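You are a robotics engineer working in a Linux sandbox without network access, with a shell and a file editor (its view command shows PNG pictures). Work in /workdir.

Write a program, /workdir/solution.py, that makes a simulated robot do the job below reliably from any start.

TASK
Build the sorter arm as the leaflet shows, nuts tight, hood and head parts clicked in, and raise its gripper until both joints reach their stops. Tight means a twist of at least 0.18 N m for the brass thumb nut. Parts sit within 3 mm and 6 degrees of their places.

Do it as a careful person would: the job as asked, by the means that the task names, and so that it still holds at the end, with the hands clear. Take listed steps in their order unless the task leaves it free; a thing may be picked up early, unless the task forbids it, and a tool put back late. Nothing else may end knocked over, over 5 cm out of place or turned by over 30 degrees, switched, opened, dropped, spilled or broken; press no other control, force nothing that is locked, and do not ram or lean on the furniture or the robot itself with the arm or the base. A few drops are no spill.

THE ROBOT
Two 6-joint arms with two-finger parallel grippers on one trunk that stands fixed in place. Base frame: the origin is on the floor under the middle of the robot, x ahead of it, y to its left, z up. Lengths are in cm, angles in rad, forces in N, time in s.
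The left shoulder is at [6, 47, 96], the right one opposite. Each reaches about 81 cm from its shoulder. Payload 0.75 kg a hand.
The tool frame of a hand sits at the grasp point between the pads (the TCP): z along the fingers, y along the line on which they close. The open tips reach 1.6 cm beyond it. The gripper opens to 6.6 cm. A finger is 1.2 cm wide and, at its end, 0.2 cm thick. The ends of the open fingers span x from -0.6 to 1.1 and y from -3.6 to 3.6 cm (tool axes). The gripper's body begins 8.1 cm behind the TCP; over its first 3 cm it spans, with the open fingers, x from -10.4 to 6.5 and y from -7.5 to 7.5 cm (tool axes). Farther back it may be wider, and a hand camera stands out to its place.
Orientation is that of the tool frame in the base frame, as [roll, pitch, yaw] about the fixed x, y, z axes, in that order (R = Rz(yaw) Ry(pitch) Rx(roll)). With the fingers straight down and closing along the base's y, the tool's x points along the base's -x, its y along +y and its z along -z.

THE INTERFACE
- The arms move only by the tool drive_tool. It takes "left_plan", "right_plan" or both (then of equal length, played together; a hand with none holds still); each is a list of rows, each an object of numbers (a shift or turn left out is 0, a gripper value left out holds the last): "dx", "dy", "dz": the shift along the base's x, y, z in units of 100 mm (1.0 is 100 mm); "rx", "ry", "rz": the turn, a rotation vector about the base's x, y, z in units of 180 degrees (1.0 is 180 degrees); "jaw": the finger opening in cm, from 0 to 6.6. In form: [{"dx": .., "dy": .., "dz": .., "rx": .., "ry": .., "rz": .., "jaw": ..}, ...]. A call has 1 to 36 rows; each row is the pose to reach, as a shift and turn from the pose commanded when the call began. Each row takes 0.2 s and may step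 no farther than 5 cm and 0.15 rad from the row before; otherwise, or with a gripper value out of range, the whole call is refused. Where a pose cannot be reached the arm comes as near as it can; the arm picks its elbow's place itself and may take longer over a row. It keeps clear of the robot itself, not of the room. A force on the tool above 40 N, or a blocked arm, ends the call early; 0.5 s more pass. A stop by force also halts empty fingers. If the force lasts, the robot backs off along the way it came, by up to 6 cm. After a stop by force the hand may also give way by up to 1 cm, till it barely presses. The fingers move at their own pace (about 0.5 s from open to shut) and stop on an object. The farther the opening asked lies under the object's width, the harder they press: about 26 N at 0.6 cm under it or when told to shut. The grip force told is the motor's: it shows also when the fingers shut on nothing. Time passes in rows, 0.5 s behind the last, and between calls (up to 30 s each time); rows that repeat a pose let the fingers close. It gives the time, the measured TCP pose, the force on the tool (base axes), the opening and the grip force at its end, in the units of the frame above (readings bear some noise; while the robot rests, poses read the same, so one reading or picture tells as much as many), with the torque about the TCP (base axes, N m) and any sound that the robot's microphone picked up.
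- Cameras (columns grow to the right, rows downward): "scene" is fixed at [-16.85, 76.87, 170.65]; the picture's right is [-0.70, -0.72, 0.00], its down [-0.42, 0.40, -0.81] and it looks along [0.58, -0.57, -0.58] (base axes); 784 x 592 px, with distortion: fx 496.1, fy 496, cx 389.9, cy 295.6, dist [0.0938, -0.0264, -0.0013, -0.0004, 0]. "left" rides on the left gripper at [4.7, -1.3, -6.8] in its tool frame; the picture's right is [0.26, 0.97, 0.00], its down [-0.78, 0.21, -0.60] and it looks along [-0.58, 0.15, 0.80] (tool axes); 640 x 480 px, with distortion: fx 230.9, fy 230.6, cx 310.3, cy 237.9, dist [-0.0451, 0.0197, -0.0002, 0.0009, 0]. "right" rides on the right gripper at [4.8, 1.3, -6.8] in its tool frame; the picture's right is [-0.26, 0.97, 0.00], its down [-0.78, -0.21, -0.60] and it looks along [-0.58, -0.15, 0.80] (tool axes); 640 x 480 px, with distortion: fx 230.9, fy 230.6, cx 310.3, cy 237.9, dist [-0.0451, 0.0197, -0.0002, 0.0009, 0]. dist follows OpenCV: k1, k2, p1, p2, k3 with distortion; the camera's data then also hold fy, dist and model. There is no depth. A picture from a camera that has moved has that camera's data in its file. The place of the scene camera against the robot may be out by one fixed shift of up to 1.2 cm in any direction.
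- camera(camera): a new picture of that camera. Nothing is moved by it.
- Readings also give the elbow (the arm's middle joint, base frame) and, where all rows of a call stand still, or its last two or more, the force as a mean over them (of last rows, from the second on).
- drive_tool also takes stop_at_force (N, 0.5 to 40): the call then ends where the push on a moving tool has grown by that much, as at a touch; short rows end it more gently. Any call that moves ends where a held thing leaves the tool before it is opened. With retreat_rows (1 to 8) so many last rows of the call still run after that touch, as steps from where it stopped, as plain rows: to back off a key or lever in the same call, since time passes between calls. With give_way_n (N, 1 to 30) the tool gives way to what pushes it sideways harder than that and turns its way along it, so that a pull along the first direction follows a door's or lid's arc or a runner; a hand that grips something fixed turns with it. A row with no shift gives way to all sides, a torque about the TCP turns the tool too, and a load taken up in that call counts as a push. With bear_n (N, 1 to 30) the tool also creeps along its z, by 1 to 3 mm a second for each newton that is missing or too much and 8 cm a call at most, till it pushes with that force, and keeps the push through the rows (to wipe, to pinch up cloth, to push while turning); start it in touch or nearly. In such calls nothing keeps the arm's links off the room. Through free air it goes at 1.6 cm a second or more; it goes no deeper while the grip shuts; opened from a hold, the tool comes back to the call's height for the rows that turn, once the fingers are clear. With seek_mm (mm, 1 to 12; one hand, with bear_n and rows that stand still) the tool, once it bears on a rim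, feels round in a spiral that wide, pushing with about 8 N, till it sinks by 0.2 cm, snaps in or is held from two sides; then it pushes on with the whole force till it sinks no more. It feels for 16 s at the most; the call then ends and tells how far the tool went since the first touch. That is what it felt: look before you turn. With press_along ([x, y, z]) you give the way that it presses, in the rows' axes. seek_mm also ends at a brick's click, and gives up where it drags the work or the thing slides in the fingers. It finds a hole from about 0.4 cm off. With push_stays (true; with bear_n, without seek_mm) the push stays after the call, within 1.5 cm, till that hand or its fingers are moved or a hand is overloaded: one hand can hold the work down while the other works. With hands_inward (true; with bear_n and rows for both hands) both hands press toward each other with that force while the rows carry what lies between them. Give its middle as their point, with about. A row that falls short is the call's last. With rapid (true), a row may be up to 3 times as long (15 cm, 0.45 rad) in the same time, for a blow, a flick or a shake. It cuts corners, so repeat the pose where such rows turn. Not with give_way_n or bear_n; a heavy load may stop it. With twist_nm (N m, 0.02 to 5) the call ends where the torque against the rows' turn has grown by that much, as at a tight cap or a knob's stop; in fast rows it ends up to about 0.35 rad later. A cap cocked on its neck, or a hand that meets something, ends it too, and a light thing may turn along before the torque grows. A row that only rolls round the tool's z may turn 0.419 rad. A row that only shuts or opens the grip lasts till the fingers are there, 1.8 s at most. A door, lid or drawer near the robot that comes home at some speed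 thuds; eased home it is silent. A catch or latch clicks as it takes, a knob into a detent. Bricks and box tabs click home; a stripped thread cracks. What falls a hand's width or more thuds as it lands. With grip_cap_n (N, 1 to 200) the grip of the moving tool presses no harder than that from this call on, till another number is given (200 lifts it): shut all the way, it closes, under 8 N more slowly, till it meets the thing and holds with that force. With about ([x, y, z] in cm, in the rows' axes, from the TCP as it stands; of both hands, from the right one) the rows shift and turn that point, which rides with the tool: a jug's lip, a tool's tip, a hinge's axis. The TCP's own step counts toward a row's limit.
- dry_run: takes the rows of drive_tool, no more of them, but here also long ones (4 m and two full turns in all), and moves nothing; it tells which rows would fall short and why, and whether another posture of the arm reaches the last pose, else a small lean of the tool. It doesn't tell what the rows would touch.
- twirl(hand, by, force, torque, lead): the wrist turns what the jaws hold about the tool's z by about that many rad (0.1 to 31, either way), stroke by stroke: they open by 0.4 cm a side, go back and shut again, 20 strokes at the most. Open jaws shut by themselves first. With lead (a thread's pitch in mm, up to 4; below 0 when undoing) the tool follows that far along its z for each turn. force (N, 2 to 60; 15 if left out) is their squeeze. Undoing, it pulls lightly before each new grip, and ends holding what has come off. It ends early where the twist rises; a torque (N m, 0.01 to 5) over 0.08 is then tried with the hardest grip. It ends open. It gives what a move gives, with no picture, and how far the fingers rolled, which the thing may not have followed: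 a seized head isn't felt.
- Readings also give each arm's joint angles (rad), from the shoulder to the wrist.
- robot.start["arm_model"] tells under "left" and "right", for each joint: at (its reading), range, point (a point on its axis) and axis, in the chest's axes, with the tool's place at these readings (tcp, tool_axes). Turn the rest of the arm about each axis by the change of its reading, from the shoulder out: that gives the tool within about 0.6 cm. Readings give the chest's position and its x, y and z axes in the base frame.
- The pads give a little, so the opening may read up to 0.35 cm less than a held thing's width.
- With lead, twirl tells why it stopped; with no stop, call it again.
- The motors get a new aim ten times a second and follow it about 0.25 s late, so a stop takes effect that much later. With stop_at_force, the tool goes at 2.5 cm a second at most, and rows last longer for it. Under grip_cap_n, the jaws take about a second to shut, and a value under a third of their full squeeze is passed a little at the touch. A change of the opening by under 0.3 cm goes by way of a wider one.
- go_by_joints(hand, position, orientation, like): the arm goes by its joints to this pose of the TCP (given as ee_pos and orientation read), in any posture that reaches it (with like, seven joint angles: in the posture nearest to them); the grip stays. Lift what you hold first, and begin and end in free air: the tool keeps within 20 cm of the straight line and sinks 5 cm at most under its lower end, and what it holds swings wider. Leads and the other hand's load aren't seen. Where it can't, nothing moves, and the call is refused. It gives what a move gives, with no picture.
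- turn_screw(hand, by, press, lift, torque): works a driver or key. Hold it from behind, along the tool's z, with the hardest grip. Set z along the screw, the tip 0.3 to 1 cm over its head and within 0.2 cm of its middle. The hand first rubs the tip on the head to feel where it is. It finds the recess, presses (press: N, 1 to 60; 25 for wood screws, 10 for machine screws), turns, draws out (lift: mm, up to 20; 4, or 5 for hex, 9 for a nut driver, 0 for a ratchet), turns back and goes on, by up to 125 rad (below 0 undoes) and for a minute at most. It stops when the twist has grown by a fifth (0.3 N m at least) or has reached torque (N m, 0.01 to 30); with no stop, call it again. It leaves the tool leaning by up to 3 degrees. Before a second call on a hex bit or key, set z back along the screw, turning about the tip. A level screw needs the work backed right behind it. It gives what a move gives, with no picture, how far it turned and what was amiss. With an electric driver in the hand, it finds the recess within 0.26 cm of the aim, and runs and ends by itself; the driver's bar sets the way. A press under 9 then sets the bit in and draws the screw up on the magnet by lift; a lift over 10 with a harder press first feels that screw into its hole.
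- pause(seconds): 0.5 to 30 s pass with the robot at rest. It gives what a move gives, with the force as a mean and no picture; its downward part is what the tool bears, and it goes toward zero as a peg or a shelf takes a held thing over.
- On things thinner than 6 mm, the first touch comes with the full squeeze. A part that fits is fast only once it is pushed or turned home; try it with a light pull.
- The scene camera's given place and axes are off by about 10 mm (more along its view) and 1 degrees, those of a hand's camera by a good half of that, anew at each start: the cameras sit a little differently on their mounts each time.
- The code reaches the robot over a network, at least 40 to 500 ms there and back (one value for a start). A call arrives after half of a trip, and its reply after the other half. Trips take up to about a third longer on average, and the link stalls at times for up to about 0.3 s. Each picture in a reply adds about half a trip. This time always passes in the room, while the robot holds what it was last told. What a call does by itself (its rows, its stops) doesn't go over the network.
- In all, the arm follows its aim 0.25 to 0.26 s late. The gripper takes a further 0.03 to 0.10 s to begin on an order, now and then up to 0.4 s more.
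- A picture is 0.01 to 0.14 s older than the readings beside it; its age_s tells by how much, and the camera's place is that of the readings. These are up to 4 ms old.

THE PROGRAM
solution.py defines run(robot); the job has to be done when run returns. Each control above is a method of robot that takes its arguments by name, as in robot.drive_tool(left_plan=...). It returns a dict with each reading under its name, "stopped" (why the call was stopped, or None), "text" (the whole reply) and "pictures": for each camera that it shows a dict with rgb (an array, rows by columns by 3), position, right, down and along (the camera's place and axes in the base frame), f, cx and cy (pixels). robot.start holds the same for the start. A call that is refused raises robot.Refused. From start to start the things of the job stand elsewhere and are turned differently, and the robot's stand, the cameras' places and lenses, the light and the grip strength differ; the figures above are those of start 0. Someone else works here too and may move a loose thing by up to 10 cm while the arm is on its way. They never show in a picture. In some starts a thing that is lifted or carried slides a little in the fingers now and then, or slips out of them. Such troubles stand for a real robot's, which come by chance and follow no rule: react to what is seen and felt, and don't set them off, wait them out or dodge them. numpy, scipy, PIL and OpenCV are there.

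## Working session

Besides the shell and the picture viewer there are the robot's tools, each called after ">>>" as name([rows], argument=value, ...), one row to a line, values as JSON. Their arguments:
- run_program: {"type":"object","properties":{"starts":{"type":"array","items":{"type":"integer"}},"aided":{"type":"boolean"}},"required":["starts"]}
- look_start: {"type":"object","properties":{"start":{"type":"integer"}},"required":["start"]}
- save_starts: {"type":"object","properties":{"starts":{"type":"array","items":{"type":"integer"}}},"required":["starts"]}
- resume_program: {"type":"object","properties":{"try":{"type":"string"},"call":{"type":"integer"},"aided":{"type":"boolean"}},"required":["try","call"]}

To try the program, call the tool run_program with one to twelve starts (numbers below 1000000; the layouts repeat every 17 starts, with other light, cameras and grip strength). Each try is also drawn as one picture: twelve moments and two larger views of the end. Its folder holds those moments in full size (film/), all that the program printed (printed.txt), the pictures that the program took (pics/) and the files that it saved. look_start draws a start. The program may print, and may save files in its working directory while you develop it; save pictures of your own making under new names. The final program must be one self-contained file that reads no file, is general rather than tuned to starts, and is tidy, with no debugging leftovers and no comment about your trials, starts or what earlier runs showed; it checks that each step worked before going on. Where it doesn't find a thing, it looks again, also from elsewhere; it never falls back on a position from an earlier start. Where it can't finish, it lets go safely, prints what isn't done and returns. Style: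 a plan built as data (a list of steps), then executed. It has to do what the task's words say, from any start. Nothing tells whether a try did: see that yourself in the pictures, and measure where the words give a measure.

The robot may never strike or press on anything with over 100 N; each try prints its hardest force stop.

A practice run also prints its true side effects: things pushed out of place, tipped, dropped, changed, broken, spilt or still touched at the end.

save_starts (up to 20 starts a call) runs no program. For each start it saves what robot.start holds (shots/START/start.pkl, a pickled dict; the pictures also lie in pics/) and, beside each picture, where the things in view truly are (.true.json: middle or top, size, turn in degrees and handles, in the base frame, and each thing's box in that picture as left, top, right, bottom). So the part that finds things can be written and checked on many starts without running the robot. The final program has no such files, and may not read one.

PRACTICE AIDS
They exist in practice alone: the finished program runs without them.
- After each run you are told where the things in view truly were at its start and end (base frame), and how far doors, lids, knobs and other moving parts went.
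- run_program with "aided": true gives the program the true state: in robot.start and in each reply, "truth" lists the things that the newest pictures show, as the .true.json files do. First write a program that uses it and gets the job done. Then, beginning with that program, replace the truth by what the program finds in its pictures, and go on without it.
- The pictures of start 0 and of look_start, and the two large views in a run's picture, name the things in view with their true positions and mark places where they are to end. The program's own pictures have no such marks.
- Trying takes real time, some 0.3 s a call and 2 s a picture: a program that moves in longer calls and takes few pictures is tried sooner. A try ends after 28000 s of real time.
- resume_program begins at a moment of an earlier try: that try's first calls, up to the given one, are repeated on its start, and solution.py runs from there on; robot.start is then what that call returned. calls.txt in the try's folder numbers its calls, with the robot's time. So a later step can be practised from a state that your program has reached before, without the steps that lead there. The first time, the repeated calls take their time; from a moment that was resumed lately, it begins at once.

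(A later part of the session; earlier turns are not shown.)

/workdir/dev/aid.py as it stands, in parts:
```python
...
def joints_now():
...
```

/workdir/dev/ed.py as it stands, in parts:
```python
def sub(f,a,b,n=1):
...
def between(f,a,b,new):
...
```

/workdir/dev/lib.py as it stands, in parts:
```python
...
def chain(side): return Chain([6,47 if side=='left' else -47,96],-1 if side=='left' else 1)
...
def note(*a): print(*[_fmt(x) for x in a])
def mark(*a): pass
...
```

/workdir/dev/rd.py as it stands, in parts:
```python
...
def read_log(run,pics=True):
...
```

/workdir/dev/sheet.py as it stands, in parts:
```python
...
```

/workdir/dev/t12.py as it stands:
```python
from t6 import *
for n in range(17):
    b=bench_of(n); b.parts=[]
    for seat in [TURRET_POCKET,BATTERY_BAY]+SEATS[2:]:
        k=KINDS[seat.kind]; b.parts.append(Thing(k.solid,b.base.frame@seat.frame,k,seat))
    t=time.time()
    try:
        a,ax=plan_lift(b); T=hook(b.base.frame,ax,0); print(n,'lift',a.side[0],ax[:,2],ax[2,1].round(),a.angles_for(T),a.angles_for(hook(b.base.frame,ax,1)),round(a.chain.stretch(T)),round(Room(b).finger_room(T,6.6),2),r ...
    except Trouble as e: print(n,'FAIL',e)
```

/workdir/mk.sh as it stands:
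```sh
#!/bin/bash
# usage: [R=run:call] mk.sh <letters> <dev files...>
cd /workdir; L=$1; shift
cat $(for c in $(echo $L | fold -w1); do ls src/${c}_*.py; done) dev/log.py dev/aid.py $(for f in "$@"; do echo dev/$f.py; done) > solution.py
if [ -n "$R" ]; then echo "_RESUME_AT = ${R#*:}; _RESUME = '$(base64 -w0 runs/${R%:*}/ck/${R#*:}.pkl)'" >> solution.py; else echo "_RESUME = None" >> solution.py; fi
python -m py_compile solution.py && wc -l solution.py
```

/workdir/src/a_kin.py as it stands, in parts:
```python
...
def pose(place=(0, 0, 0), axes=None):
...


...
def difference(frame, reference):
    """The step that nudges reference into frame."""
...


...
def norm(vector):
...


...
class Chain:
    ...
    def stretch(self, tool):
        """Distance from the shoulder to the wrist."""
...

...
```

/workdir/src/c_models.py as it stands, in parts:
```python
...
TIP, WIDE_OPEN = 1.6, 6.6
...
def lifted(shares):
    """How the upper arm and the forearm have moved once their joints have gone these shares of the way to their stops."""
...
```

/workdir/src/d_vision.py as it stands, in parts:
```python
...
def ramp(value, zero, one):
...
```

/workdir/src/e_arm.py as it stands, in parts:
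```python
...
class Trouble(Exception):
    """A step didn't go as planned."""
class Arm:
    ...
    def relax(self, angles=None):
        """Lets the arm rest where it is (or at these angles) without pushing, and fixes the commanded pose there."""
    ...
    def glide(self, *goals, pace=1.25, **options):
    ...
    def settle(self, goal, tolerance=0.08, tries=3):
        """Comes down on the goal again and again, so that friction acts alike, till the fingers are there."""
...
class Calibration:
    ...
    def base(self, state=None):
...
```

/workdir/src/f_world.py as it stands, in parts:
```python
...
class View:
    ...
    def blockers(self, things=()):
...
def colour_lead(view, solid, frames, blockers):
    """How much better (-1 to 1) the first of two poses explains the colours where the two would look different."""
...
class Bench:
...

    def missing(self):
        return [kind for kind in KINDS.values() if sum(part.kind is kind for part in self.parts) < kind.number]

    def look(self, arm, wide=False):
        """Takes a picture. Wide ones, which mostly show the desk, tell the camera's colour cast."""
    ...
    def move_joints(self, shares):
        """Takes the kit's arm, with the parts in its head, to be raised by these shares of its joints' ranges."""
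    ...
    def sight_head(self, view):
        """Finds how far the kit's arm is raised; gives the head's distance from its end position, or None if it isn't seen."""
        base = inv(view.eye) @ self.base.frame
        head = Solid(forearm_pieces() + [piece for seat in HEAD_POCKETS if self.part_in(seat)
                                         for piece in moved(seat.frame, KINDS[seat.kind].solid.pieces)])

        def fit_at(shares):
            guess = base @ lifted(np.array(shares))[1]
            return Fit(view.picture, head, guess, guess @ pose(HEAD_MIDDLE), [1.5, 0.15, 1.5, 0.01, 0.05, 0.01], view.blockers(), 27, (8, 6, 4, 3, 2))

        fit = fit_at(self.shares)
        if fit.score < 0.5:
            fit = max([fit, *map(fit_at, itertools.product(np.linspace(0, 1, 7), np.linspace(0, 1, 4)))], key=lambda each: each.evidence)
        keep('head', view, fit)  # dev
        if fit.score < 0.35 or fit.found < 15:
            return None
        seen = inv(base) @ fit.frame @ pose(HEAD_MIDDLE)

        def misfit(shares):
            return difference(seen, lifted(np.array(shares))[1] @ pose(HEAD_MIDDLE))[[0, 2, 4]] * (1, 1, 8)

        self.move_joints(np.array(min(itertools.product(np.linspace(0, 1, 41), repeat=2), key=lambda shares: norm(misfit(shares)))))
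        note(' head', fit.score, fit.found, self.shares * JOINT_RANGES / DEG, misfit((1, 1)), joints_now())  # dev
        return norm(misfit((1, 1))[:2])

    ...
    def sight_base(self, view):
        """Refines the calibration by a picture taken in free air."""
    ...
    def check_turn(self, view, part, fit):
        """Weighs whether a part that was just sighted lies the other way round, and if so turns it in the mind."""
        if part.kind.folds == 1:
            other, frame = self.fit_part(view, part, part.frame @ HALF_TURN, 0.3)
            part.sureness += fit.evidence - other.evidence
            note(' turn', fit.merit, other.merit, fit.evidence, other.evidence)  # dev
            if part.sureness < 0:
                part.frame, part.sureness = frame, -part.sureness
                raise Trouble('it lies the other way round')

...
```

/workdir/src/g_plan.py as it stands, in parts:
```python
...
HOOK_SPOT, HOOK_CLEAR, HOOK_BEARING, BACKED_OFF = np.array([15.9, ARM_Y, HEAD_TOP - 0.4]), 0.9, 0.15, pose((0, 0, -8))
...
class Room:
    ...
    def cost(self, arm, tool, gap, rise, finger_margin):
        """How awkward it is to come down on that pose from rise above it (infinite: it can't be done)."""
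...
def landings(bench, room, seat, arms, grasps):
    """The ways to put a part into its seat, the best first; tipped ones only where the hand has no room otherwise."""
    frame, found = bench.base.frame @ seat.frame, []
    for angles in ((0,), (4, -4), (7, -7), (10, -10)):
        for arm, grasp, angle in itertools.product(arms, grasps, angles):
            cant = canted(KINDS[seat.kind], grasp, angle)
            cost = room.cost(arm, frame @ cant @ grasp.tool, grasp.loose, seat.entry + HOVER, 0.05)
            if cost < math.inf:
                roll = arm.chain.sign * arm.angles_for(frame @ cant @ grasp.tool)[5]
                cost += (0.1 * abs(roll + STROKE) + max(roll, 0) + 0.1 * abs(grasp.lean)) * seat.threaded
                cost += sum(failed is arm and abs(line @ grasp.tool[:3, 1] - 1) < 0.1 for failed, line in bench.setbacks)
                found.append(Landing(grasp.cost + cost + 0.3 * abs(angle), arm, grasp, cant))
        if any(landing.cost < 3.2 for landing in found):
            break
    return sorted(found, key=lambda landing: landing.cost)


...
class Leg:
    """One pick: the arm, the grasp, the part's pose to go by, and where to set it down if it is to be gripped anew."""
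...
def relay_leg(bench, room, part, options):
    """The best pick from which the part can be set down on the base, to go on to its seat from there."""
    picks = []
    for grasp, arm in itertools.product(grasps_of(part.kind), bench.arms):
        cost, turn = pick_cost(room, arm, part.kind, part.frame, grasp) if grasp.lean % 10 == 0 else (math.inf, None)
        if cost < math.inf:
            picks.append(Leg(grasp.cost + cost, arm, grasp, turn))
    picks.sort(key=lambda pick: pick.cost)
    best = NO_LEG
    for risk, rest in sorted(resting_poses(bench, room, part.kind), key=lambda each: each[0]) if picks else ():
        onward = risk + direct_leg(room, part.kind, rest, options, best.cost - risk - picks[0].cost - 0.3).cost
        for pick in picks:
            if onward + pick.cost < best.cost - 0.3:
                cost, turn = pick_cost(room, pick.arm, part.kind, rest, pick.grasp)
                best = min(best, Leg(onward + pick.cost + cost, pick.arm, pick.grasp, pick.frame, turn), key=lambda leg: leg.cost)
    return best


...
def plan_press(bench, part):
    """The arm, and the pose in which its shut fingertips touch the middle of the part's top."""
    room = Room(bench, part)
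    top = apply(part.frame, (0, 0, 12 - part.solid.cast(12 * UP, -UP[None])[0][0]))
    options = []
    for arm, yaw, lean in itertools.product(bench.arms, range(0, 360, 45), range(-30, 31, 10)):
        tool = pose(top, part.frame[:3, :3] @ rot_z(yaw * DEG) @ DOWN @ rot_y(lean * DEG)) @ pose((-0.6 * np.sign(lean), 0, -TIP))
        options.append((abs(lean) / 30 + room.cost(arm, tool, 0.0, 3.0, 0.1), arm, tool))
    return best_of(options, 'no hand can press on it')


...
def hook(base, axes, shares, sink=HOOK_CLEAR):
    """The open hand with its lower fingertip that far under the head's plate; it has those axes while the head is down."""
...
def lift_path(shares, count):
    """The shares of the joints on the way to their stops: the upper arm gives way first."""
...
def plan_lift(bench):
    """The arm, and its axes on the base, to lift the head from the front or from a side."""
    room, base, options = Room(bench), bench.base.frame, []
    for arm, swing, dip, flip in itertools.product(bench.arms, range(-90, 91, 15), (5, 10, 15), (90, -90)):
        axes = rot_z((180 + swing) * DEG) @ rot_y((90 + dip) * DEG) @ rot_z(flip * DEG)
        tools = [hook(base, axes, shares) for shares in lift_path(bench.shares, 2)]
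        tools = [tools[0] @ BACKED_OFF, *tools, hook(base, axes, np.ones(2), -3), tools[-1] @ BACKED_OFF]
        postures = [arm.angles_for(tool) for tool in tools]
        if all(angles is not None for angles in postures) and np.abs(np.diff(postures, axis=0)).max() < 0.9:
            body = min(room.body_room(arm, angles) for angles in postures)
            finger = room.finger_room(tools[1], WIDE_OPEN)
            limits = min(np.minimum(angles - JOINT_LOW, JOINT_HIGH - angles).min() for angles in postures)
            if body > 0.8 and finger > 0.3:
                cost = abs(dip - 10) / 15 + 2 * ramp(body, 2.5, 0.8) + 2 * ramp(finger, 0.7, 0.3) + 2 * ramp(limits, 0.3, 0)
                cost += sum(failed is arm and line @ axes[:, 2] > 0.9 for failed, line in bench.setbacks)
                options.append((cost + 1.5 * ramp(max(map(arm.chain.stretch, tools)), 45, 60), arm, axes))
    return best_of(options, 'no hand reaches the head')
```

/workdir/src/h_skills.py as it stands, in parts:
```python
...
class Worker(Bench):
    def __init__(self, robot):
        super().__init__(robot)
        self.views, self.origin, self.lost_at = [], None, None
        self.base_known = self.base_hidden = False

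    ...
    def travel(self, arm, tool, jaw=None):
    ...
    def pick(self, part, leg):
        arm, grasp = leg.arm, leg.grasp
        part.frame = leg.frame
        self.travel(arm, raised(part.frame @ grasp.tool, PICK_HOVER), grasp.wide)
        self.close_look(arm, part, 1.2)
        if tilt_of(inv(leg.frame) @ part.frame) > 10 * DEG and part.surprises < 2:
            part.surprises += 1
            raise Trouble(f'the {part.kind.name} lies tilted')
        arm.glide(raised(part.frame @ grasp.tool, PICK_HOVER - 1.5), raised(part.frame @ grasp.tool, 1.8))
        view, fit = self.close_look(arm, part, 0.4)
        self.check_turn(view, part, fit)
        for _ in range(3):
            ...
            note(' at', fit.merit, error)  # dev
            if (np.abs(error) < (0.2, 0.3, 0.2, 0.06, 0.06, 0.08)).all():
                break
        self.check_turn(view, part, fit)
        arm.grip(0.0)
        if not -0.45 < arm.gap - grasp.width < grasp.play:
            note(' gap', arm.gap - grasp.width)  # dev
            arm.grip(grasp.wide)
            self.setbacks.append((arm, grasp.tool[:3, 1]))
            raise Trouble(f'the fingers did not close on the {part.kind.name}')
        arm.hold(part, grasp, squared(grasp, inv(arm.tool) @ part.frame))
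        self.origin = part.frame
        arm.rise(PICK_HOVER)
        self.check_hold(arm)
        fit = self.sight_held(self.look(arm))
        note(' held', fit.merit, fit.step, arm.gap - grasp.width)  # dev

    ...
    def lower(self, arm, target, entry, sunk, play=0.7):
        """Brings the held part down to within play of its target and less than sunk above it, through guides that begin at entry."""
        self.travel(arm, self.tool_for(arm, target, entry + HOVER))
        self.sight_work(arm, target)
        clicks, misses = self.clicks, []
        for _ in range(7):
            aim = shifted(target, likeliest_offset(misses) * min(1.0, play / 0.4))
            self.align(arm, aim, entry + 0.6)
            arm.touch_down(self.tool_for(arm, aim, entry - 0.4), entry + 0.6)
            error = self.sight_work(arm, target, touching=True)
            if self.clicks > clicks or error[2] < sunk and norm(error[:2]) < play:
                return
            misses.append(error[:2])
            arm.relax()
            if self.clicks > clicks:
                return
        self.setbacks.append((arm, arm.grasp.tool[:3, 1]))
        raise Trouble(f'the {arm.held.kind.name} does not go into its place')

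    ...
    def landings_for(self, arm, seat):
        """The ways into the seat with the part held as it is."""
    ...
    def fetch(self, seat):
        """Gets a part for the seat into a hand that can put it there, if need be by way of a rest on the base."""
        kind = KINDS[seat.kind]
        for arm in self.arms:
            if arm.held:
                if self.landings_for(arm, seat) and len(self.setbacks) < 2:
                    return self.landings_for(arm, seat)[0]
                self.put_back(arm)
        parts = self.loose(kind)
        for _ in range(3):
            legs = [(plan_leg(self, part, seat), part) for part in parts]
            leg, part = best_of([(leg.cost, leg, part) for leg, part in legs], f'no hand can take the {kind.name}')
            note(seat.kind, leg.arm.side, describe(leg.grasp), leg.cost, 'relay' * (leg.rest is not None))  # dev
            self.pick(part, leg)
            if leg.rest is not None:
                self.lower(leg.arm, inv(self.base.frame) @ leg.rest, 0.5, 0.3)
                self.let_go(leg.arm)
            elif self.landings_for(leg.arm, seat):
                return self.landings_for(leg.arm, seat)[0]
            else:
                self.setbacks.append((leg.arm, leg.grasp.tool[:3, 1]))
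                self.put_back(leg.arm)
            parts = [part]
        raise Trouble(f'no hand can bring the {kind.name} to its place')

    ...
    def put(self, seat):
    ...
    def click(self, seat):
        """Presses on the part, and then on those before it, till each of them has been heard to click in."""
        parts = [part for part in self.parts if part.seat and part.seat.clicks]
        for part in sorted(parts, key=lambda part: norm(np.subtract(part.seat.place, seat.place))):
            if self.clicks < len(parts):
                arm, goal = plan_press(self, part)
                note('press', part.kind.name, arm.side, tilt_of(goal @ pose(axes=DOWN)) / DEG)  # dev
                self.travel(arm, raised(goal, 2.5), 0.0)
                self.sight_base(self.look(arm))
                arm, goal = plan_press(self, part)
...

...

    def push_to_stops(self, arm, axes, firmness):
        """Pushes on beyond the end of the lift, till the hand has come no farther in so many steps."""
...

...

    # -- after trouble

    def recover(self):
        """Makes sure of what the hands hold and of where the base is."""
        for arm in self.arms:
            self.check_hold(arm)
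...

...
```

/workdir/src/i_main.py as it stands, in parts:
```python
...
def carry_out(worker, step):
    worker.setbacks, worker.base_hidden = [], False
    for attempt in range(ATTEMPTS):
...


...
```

```bash
cd /workdir; head -40 runs/022_start100/notes.txt | cut -c1-200; cd dev; cat calls.py; python calls.py 022_100 r 28 38; python calls.py 022_100 l 28 38;  grep -l "slipped\|thud" ../runs/*/notes.txt; grep -h "held " ../runs/02[23]*/notes.txt | grep -v MARK | wc -l; ls ../runs/022_start100; cat ../runs/022_start100/calls.txt | sed -n 28,40p | cut -c1-250
```

```text
6 MARK 1 step
22 stock 13
22 MARK 2 step
22 turret servo right -0/0 0.08 
27  turn 0.70 0.61 59.44 42.75
31  at 0.73 [-0.1 -0.3 0.3|-0.4 0.2 -0.0]
31  turn 0.73 0.65 69.04 53.51
33 TROUBLE turret servo in its pocket the turret servo slipped out of the fingers
33 MARK 2 trouble
42 stock 12
51 stock 12
60 stock 12
69 stock 12
78 stock 12
87 stock 12
87 TROUBLE turret servo in its pocket the turret servo is not to be seen
87 MARK 2 trouble
97 stock 12
106 stock 12
115 stock 12
124 stock 12
133 stock 12
142 stock 12
142 TROUBLE turret servo in its pocket the turret servo is not to be seen
142 MARK 2 trouble
152 stock 12
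161 stock 12
170 stock 12
179 stock 12
188 stock 12
197 stock 12
197 TROUBLE turret servo in its pocket the turret servo is not to be seen
197 MARK 2 trouble
207 stock 12
216 stock 12
225 stock 12
234 stock 12
243 stock 12
252 stock 12
252 TROUBLE turret servo in its pocket the turret servo is not to be seen
from lib import *
from lib import _fmt
run=sys.argv[1].replace('_','_start'); side={'l':'left','r':'right'}[sys.argv[2]]; a,b=int(sys.argv[3]),int(sys.argv[4]); last=None
for e in read_log(run):
    r=e['r']
    if side+'_ee_pos' in r:
        T=toolpose(r,side)
        if a<=e['n']<=b:
            rows=e['kw'].get(side+'_plan',[]); row=rows[-1] if rows else {}
            print(e['n'],e['name'][:5],len(rows),'cmd',_fmt(np.array([row.get(k,0)*s for k,s in zip(('dx','dy','dz','rx','ry','rz'),(10,10,10,np.pi,np.pi,np.pi))])),'got',_fmt(difference(T,last)),'F',np.array(r[side+'_wrist_force']),'g',r[side+'_finger_gap'],{k:v for k,v in e['kw'].items() if 'plan' not in k} or '',r['stopped'] or '')
        last=T
    elif a<=e['n']<=b: print(e['n'],e['name'])
28 drive 5 cmd [-0.4 0.2 -2.9|0.0 0.1 -0.4] got [0.2 0.7 -2.1|0.5 -0.2 -0.6] F [ 0.6 -0.2  2.1] g 2.7  
29 drive 5 cmd [-0.7 -0.2 -0.6|-0.1 0.1 0.3] got [-1.3 -0.1 -1.3|-0.2 0.5 0.5] F [1.5 0.2 1.7] g 2.7  
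30 drive 3 cmd [0.0 -0.1 -15.0|-0.0 -0.1 -0.0] got [0.0 -0.3 -15.0|0.1 -0.1 -0.1] F [1.1 0.2 1.8] g 2.7  
31 camera
32 drive 3 cmd [0.0 0.0 0.0|0.0 0.0 0.0] got [-0.2 -0.4 -0.4|-0.1 0.1 0.1] F [0.2 0.7 5.6] g 1.48 {'grip_cap_n': 200} 
33 drive 6 cmd [4.0 3.4 52.4|1.2 -1.1 0.1] got [-0.4 -0.8 39.7|0.2 -0.0 -0.1] F [-0.3 -0.1 -2.4] g 0.0  
34 camera
35 drive 11 cmd [-123.9 6.7 131.7|4.8 -7.9 -33.0] got [-118.2 12.8 139.7|4.9 -9.3 -32.7] F [ 1.2  2.3 -0.1] g 6.56  
36 camera
37 drive 17 cmd [108.1 -186.3 -0.9|-14.8 4.1 88.7] got [105.1 -186.2 -1.2|-13.2 5.4 88.8] F [ 0.1  0.4 -1. ] g 6.56  
38 camera
28 drive 0 cmd [0.0 0.0 0.0|0.0 0.0 0.0] got [-0.1 0.1 -0.1|0.1 -0.1 -0.0] F [ 0.8 -1.1  0.5] g 6.6  
29 drive 0 cmd [0.0 0.0 0.0|0.0 0.0 0.0] got [-0.1 0.0 0.0|0.0 0.1 -0.0] F [ 0.8 -0.5  0. ] g 6.6  
30 drive 0 cmd [0.0 0.0 0.0|0.0 0.0 0.0] got [-0.1 0.1 0.0|0.0 0.0 0.0] F [ 0.5 -0.6  0.9] g 6.6  
31 camera
32 drive 0 cmd [0.0 0.0 0.0|0.0 0.0 0.0] got [-0.1 0.1 0.0|0.0 0.0 0.0] F [ 0.8 -0.5 -0.7] g 6.6 {'grip_cap_n': 200} 
33 drive 0 cmd [0.0 0.0 0.0|0.0 0.0 0.0] got [0.0 0.0 0.0|0.0 0.0 0.0] F [ 1.5 -1.3  0.4] g 6.6  
34 camera
35 drive 0 cmd [0.0 0.0 0.0|0.0 0.0 0.0] got [-0.1 0.1 0.0|0.0 0.0 0.0] F [ 0.7 -0.1  0.2] g 6.6  
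36 camera
37 drive 0 cmd [0.0 0.0 0.0|0.0 0.0 0.0] got [0.3 0.2 0.1|0.0 0.0 0.0] F [ 1.4 -0.9  0.5] g 6.6  
38 camera
../runs/015_start16/notes.txt
../runs/019_start15/notes.txt
../runs/022_start100/notes.txt
../runs/022_start107/notes.txt
134
calls.txt
ck
film
film.png
fits.pkl
log.pkl
notes.txt
pics
printed.txt
solution.py
28 66.5 s drive_tool
29 68.1 s drive_tool
30 69.4 s drive_tool
31 69.5 s camera
32 71.6 s drive_tool
33 73.4 s drive_tool
34 73.5 s camera
35 76.5 s drive_tool
36 76.6 s camera
37 80.8 s drive_tool
38 80.9 s camera
39 85.1 s drive_tool
40 85.2 s camera
```

```bash
cd /workdir; grep -B4 -A3 "slipped\|thud" runs/015_start16/notes.txt runs/019_start15/notes.txt runs/022_start107/notes.txt | cut -c1-200; cd dev; python - <<'E'
from lib import *
for e in read_log('022_start100'):
    if 31<=e['n']<=38:
        print(e['n'],e['name'],[ (t['centre'],t['yaw'],t['tilt']) for t in e['r'].get('truth',[]) if t['name']=='turret servo'], e['r'].get('heard'))
        if e['n']==33: print(e['r']['text'])
E
python show.py 500 022_100:31:full 022_100:34:full 022_100:36:full
```

```text
runs/015_start16/notes.txt-251 MARK 6 on
runs/015_start16/notes.txt-251 joints [np.float64(0.71), np.float64(0.27), np.float64(1.84), np.float64(-0.01), np.float64(1.04), np.float64(2.28)]
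runs/015_start16/notes.txt-251 start q6 2.277 lag 0.001 tw -0.001 gap 2.49 [-0.70 -0.70 5.60] [-3.11 1.10 10.82] 8.20
runs/015_start16/notes.txt-253 roll0 q6 -2.201 lag -0.001 tw 0.011 gap 2.49 [-1.30 3.20 4.50] [-0.13 6.15 9.60] 8.30
runs/015_start16/notes.txt:255    !  heard=thud
runs/015_start16/notes.txt-255 back q6 2.194 lag -0.006 tw -0.020 gap 3.40 [1.20 -1.20 0.20] [-2.92 -1.74 4.79] 0.00
runs/015_start16/notes.txt-256  nut 0.62 None [1.2 1.9 6.1|0.1 0.6 0.3] T[-55.5 -1.0 -92.5|t84 1.0]
runs/015_start16/notes.txt-257 moved q6 2.199 lag -0.004 tw -0.000 gap 3.40 [1.90 -2.10 -1.00] [-1.90 -2.09 5.12] 0.10
--
runs/019_start15/notes.txt-117   see 0.78 0.68 [-0.1 -0.4 6.2|0.3 -1.0 0.1] T[-0.7 -0.8 7.0|t1 3.0] F0
runs/019_start15/notes.txt-120   touch 0.78 0.69 [1.2 0.5 -0.3|0.1 -2.0 -0.0] T[0.7 -0.7 0.0|t0 -3.0] F8
runs/019_start15/notes.txt-123    ! stopped in row 6 (left hand): the held thing left the tool; the commanded pose is now the measured one
runs/019_start15/notes.txt-124   first q6 0.94 tw 0.048 gap 0.03 [0.20 -2.70 -0.50] [-10.68 16.99 14.35]
runs/019_start15/notes.txt:124 TROUBLE thumb nut 1 on its stud the thumb nut slipped out of the fingers
runs/019_start15/notes.txt-124 MARK 4 trouble
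runs/019_start15/notes.txt-134 stock 12
runs/019_start15/notes.txt-134 thumb nut left 180/3 0.88 
--
runs/019_start15/notes.txt-164   see 0.78 0.52 [-1.6 -0.3 15.1|0.4 -0.7 -0.2] T[-1.3 -0.9 15.0|t2 -4.0] F9
runs/019_start15/notes.txt-168   see 0.79 0.48 [-0.8 -0.9 15.2|-0.3 -1.0 -0.0] T[-0.3 -0.8 15.0|t2 -3.0] F29
runs/019_start15/notes.txt-172   see 0.68 0.53 [2.1 4.2 11.9|0.6 -8.2 -0.4] T[0.1 4.3 11.0|t7 -4.0] F27
runs/019_start15/notes.txt-176   see 0.73 0.47 [-0.8 1.9 10.4|-0.9 -2.5 -0.3] T[-1.5 1.1 11.0|t4 -4.0] F22
runs/019_start15/notes.txt:179 TROUBLE thumb nut 1 on its stud the thumb nut slipped out of the fingers
runs/019_start15/notes.txt-179 MARK 4 trouble
runs/019_start15/notes.txt:180    !  heard=thud // left hand out of reach, approached as far as the arm can: row 1 (row 1: the arm can't take that pose from this posture; short by 0.0 cm and 0.07 rad)
runs/019_start15/notes.txt-181 TROUBLE thumb nut 1 on its stud the left arm fell short
runs/019_start15/notes.txt-181 MARK 4 trouble
runs/019_start15/notes.txt-191 stock 11
--
runs/022_start107/notes.txt-1374 MARK 15 trouble
runs/022_start107/notes.txt-1377    ! stopped in row 10 (right hand): the force on the tool passed its limit at 40 N (the readings are from after the stop); the commanded pose is now the measured one
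runs/022_start107/notes.txt-1378 TROUBLE wrist servo in its place stopped in row 10 (right hand): the force on the tool passed its limit at 40 N (the readings are from after the stop); the commanded p
runs/022_start107/notes.txt-1378 MARK 15 trouble
runs/022_start107/notes.txt:1378 TROUBLE wrist servo in its place the wrist servo slipped out of the fingers
runs/022_start107/notes.txt-1378 MARK 15 trouble
runs/022_start107/notes.txt-1398  in seat? 0.28 [14.7 -1.0 -0.4|3.6 -18.5 0.8] T[18.0 -0.5 31.0|t17 0.0]
runs/022_start107/notes.txt-1406 stock 12
31 camera [([35.4, -20.6, 78.4], -146.0, 0)] None
32 drive_tool [([35.4, -20.6, 78.4], -146.0, 0)] None
33 drive_tool [([38.0, -25.8, 78.1], -163.0, 75)] None
t: 73.4
left_ee_pos: [25.35, 39.65, 106.2]
left_orientation: [-3.108, -0.019, 3.138]
left_wrist_force: [1.5, -1.3, 0.4]
left_torque: [-0.01, -0.04, -0.03]
left_finger_gap: 6.6
left_gripper_force: 0.1
left_joint angles: [0.326, -0.499, 0.0, 2.037, 0.038, 1.611, 0.325]
left_elbow: [-2.54, 49.84, 125.42]
right_ee_pos: [35.57, -21.13, 85.86]
right_orientation: [3.126, 0.042, -2.554]
right_wrist_force: [-0.3, -0.1, -2.4]
right_torque: [0.04, -0.08, 0.0]
right_finger_gap: 0.0
right_gripper_force: 16.3
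right_joint angles: [0.714, 0.279, 0.0, 1.909, 0.012, 0.911, 0.117]
right_elbow: [16.87, -38.05, 123.41]
right joints allow a turn about the tool's z of: [2.793, -3.142]
chest position: [-0.01, -0.01, 96.0]
chest axes: [[1.0, 0.0, 0.0], [0.0, 1.0, 0.0], [0.0, 0.0, 1.0]]
34 camera [([38.0, -25.8, 78.1], -163.0, 75)] None
35 drive_tool [([38.0, -25.8, 78.1], -163.0, 75)] None
36 camera [([38.0, -25.8, 78.1], -163.0, 75)] None
37 drive_tool [([38.0, -25.8, 78.1], -163.0, 75)] None
38 camera [([38.0, -25.8, 78.1], -163.0, 75)] None
```

View /workdir/v/a.png

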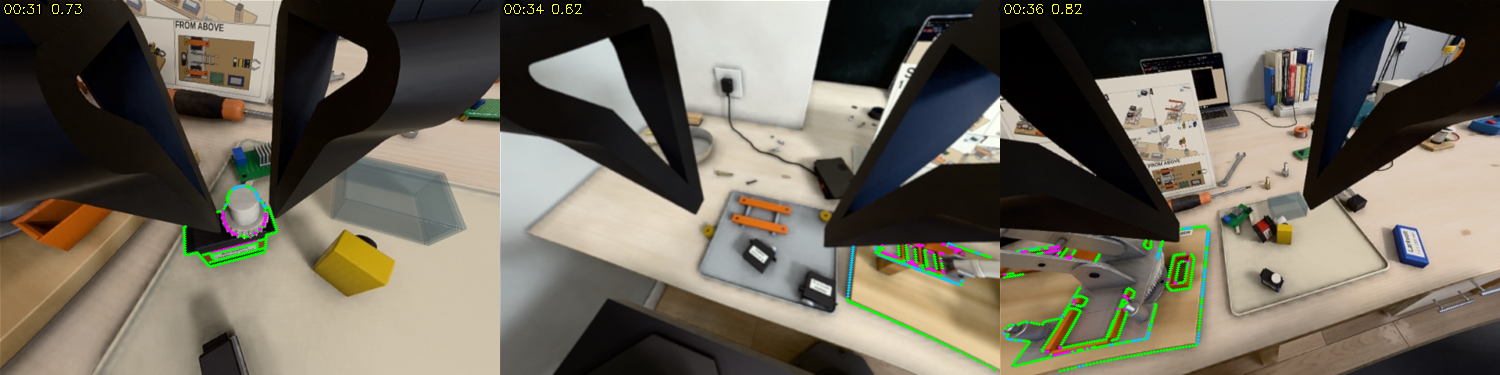

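```bash
cd /workdir/dev; python - <<'E'
from ed import *
W='src/f_world.py'; P='src/g_plan.py'; S='src/h_skills.py'; M='src/i_main.py'; A='src/e_arm.py'
sub(W,'''            part.sureness += fit.evidence - other.evidence
''','''            part.sureness += fit.evidence - other.evidence + 30 * colour_lead(view, part.solid, (part.frame, frame), view.blockers())
''')
# setbacks
sub(W,'''    def missing(self):''','''    def grudge(self, arm, line):
        """The cost of doing something again with an arm and a direction that met with trouble in this step."""
        return 0.7 * sum(failed is arm and line @ other > 0.9 for failed, other in self.setbacks)

    def missing(self):''')
sub(P,"cost += sum(failed is arm and abs(line @ grasp.tool[:3, 1] - 1) < 0.1 for failed, line in bench.setbacks)","cost += bench.grudge(arm, grasp.tool[:3, 1])")
sub(P,"cost += sum(failed is arm and line @ axes[:, 2] > 0.9 for failed, line in bench.setbacks)\n                options.append((cost + 1.5 * ramp(max(map(arm.chain.stretch, tools)), 45, 60), arm, axes))",
"stretches = [arm.chain.stretch(tool) for tool in tools]\n                cost += 1.5 * ramp(max(stretches), 45, 60) + 3 * ramp(min(stretches), 39, 30)\n                options.append((cost + bench.grudge(arm, axes[:, 2]), arm, axes))")
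sub(P,"picks.append(Leg(grasp.cost + cost, arm, grasp, turn))","picks.append(Leg(grasp.cost + cost + bench.grudge(arm, grasp.tool[:3, 1]), arm, grasp, turn))")
sub(P,"options.append((abs(lean) / 30 + room.cost(arm, tool, 0.0, 3.0, 0.1), arm, tool))","options.append((abs(lean) / 30 + room.cost(arm, tool, 0.0, 3.0, 0.1) + bench.grudge(arm, tool[:3, 1]), arm, tool))")
sub(S,'''            self.setbacks.append((arm, grasp.tool[:3, 1]))
            raise Trouble(f'the fingers did not''','''            raise Trouble(f'the fingers did not''')
sub(S,'''        self.setbacks.append((arm, arm.grasp.tool[:3, 1]))
        raise Trouble(f'the {arm.held''','''        raise Trouble(f'the {arm.held''')
sub(S,'''        part.frame = leg.frame
        self.travel(''','''        part.frame, self.choice = leg.frame, (arm, grasp.tool[:3, 1])
        self.travel(''')
sub(S,"if self.landings_for(arm, seat) and len(self.setbacks) < 2:","if self.landings_for(arm, seat) and len(self.setbacks) < self.patience:")
sub(S,"        self.origin = part.frame\n","        self.origin, self.patience = part.frame, len(self.setbacks) + 2\n")
sub(S,"                self.setbacks.append((leg.arm, leg.grasp.tool[:3, 1]))\n","                self.setbacks.append(self.choice)\n")
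sub(S,"self.views, self.origin, self.lost_at = [], None, None\n","self.views, self.patience = [], 0\n        self.origin = self.lost_at = self.choice = None\n")
sub(S,'''                note('press',''','''                self.choice = arm, goal[:3, 1]
                note('press',''')
sub(S,'''        """Makes sure of what the hands hold and of where the base is."""
''','''        """Notes what was tried, and makes sure of what the hands hold and of where the base is."""
        if self.choice:
            self.setbacks.append(self.choice)
        self.choice = None if not any(arm.held for arm in self.arms) else self.choice
''')
sub(M,"worker.setbacks, worker.base_hidden = [], False","worker.setbacks, worker.choice, worker.base_hidden = [], None, False")
between(S,'    def push_to_stops(','    # -- after trouble','''    def push_to_stops(self, arm, axes):
        """Pushes on beyond the end of the lift till the hand gets no farther, and no harder than the base stays put."""
        normal = (self.base.frame @ lifted(1)[1])[:3, 2]
        end, stalls = hook(self.base.frame, axes, np.ones(2), HOOK_BEARING), 0
        for distance in np.arange(0.3, 2.8, 0.3):
            before = arm.tool
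            stopped = arm.glide(hook(self.base.frame, axes, np.ones(2), HOOK_BEARING - distance), pace=0.6, free=False)
            gain, beyond = (normal @ difference(arm.tool, reference)[:3] for reference in (before, end))
            stalls = stalls + 1 if gain < 0.1 else 0
            self.look(arm)  # dev
            note(' over', distance, arm.force, gain, beyond, joints_now())  # dev
            if stopped or beyond > 0.7 or beyond > -0.5 and (stalls > 2 or stalls and norm(arm.force) > 13):
                break

    def lift_arm(self):
        """Hooks a finger under the head and lifts it till the stops hold it back."""
        arm, axes = plan_lift(self)
        self.choice = arm, axes[:, 2]
        note('lift', arm.side, axes[:, 2], axes[2, 1])  # dev

        def tool(shares, sink=HOOK_CLEAR):
            return hook(self.base.frame, axes, shares, sink)

        for backing in (BACKED_OFF, pose((0, 0, -4))):
            self.travel(arm, tool(self.shares) @ backing, WIDE_OPEN)
            view = self.look(arm)
            self.sight_base(view)
            if self.sight_head(view) < 0.4 and self.pushed:
                return
        mark('side')  # dev
        arm.settle(tool(self.shares) @ backing, 0.2, 2)
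        if arm.glide(tool(self.shares)):
            raise Trouble('the finger does not get under the head')
        self.look(arm)  # dev
        note(' under', arm.force, difference(arm.tool, tool(self.shares)), joints_now())  # dev
        self.pushed = not arm.glide(*(tool(shares, HOOK_BEARING) for shares in lift_path(self.shares, 8)), pace=1.0, free=False)
        if self.pushed:
            self.push_to_stops(arm, axes)
            self.move_joints(np.ones(2))
        else:
            self.sight_head(self.look(arm))
        arm.relax()
        arm.glide(tool(self.shares), tool(self.shares) @ BACKED_OFF)
        view = self.look(arm)
        self.sight_base(view)
        if not self.pushed or self.sight_head(view) > 0.5:
            raise Trouble('the head is not seen at the top')

''')
sub(S,"self.base_known = self.base_hidden = False","self.base_known = self.base_hidden = self.pushed = False")
sub(W,"gives the head's distance from its end position, or None if it isn't seen.","gives the head's distance from its end position (infinite if it isn't seen).")
sub(W,'''fit.found < 15:
            return None
        seen =''','''fit.found < 15:
            return math.inf
        seen =''')
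sub(W,"[1.5, 0.15, 1.5, 0.01, 0.05, 0.01]","[1.5, 0.5, 1.5, 0.01, 0.05, 0.025]")
sub(W,"        return norm(misfit((1, 1))[:2])","        return norm(misfit((1, 1)) * (0.3, 1, 0.5))")
E
python t12.py 2>&1 | tail -20
```

```text
0 lift r [-0.26  0.96 -0.09] -1.0 [ 0.96  0.83  1.62 -2.26  0.99  1.06] [ 1.06  0.68  1.04 -1.35  0.97 -0.96] 46 0.71 1.28 0
1 lift r [ 0.    0.98 -0.17] -1.0 [ 0.97  0.79  1.61 -1.92  1.05  0.88] [ 1.06  0.7   1.12 -1.56  1.19 -0.73] 46 0.56 1.81 0
2 lift r [-1.    0.   -0.09] 1.0 [ 0.16  0.72  1.9   1.67  1.41 -1.05] [0.53 0.31 1.2  0.46 1.36 0.49] 40 0.71 2.5 0
3 lift r [ 0.    0.98 -0.17] -1.0 [ 1.07  0.74  1.74 -1.87  1.13  0.93] [ 1.15  0.62  1.28 -1.56  1.27 -0.66] 43 0.56 1.81 0
4 lift r [-1.    0.   -0.09] 1.0 [ 0.41  0.73  1.86  1.88  1.29 -1.05] [0.72 0.49 0.93 0.39 1.38 0.71] 41 0.71 2.5 0
5 lift r [-0.96  0.26 -0.09] 1.0 [ 0.27  0.79  1.73  1.97  1.2  -1.  ] [0.59 0.52 0.89 0.28 1.22 0.65] 44 0.71 2.5 0
6 lift r [-0.5   0.86 -0.09] -1.0 [ 1.06  0.68  2.01 -2.53  1.1   1.32] [ 1.18  0.42  1.34 -1.12  0.92 -1.04] 37 0.71 2.5 0
7 lift r [-1.    0.   -0.09] 1.0 [ 0.41  0.73  1.86  1.88  1.29 -1.05] [0.72 0.49 0.93 0.39 1.38 0.71] 41 0.71 2.5 0
8 lift r [-0.25  0.95 -0.17] -1.0 [ 1.05  0.74  1.75 -2.14  0.97  1.02] [ 1.15  0.65  1.07 -1.29  1.13 -0.97] 43 0.55 1.94 0
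9 lift r [-1.    0.   -0.09] 1.0 [ 0.29  0.71  1.93  1.78  1.36 -1.08] [0.64 0.36 1.14 0.43 1.34 0.6 ] 39 0.71 2.5 0
10 lift r [ 0.    0.98 -0.17] -1.0 [ 1.07  0.74  1.75 -1.87  1.13  0.94] [ 1.15  0.61  1.28 -1.56  1.27 -0.66] 43 0.56 1.81 0
11 lift r [-0.96  0.26 -0.09] 1.0 [ 0.27  0.79  1.73  1.97  1.19 -1.  ] [0.59 0.53 0.88 0.28 1.23 0.65] 44 0.71 2.5 0
12 lift r [-1.    0.   -0.09] 1.0 [ 0.16  0.69  1.98  1.67  1.42 -1.1 ] [0.54 0.25 1.3  0.46 1.33 0.49] 38 0.71 2.5 0
13 lift r [-0.5   0.86 -0.09] -1.0 [ 1.06  0.68  2.01 -2.53  1.1   1.32] [ 1.18  0.42  1.35 -1.12  0.92 -1.04] 37 0.71 2.5 0
14 lift r [-0.5   0.86 -0.09] -1.0 [ 1.06  0.68  2.01 -2.53  1.1   1.32] [ 1.18  0.42  1.34 -1.12  0.92 -1.04] 37 0.71 2.5 0
15 lift l [-0.96  0.26 -0.09] -1.0 [ 0.16  0.72  1.9   1.34  1.6  -1.06] [0.54 0.24 1.33 0.58 1.61 0.34] 40 0.71 2.5 0
16 lift r [-0.96 -0.26 -0.09] 1.0 [ 0.42  0.75  1.82  1.66  1.41 -1.  ] [0.72 0.52 0.9  0.56 1.58 0.67] 42 0.71 2.5 0
```

```bash
cd /workdir; ./mk.sh abcdefghi full
```

```text
2342 solution.py
```

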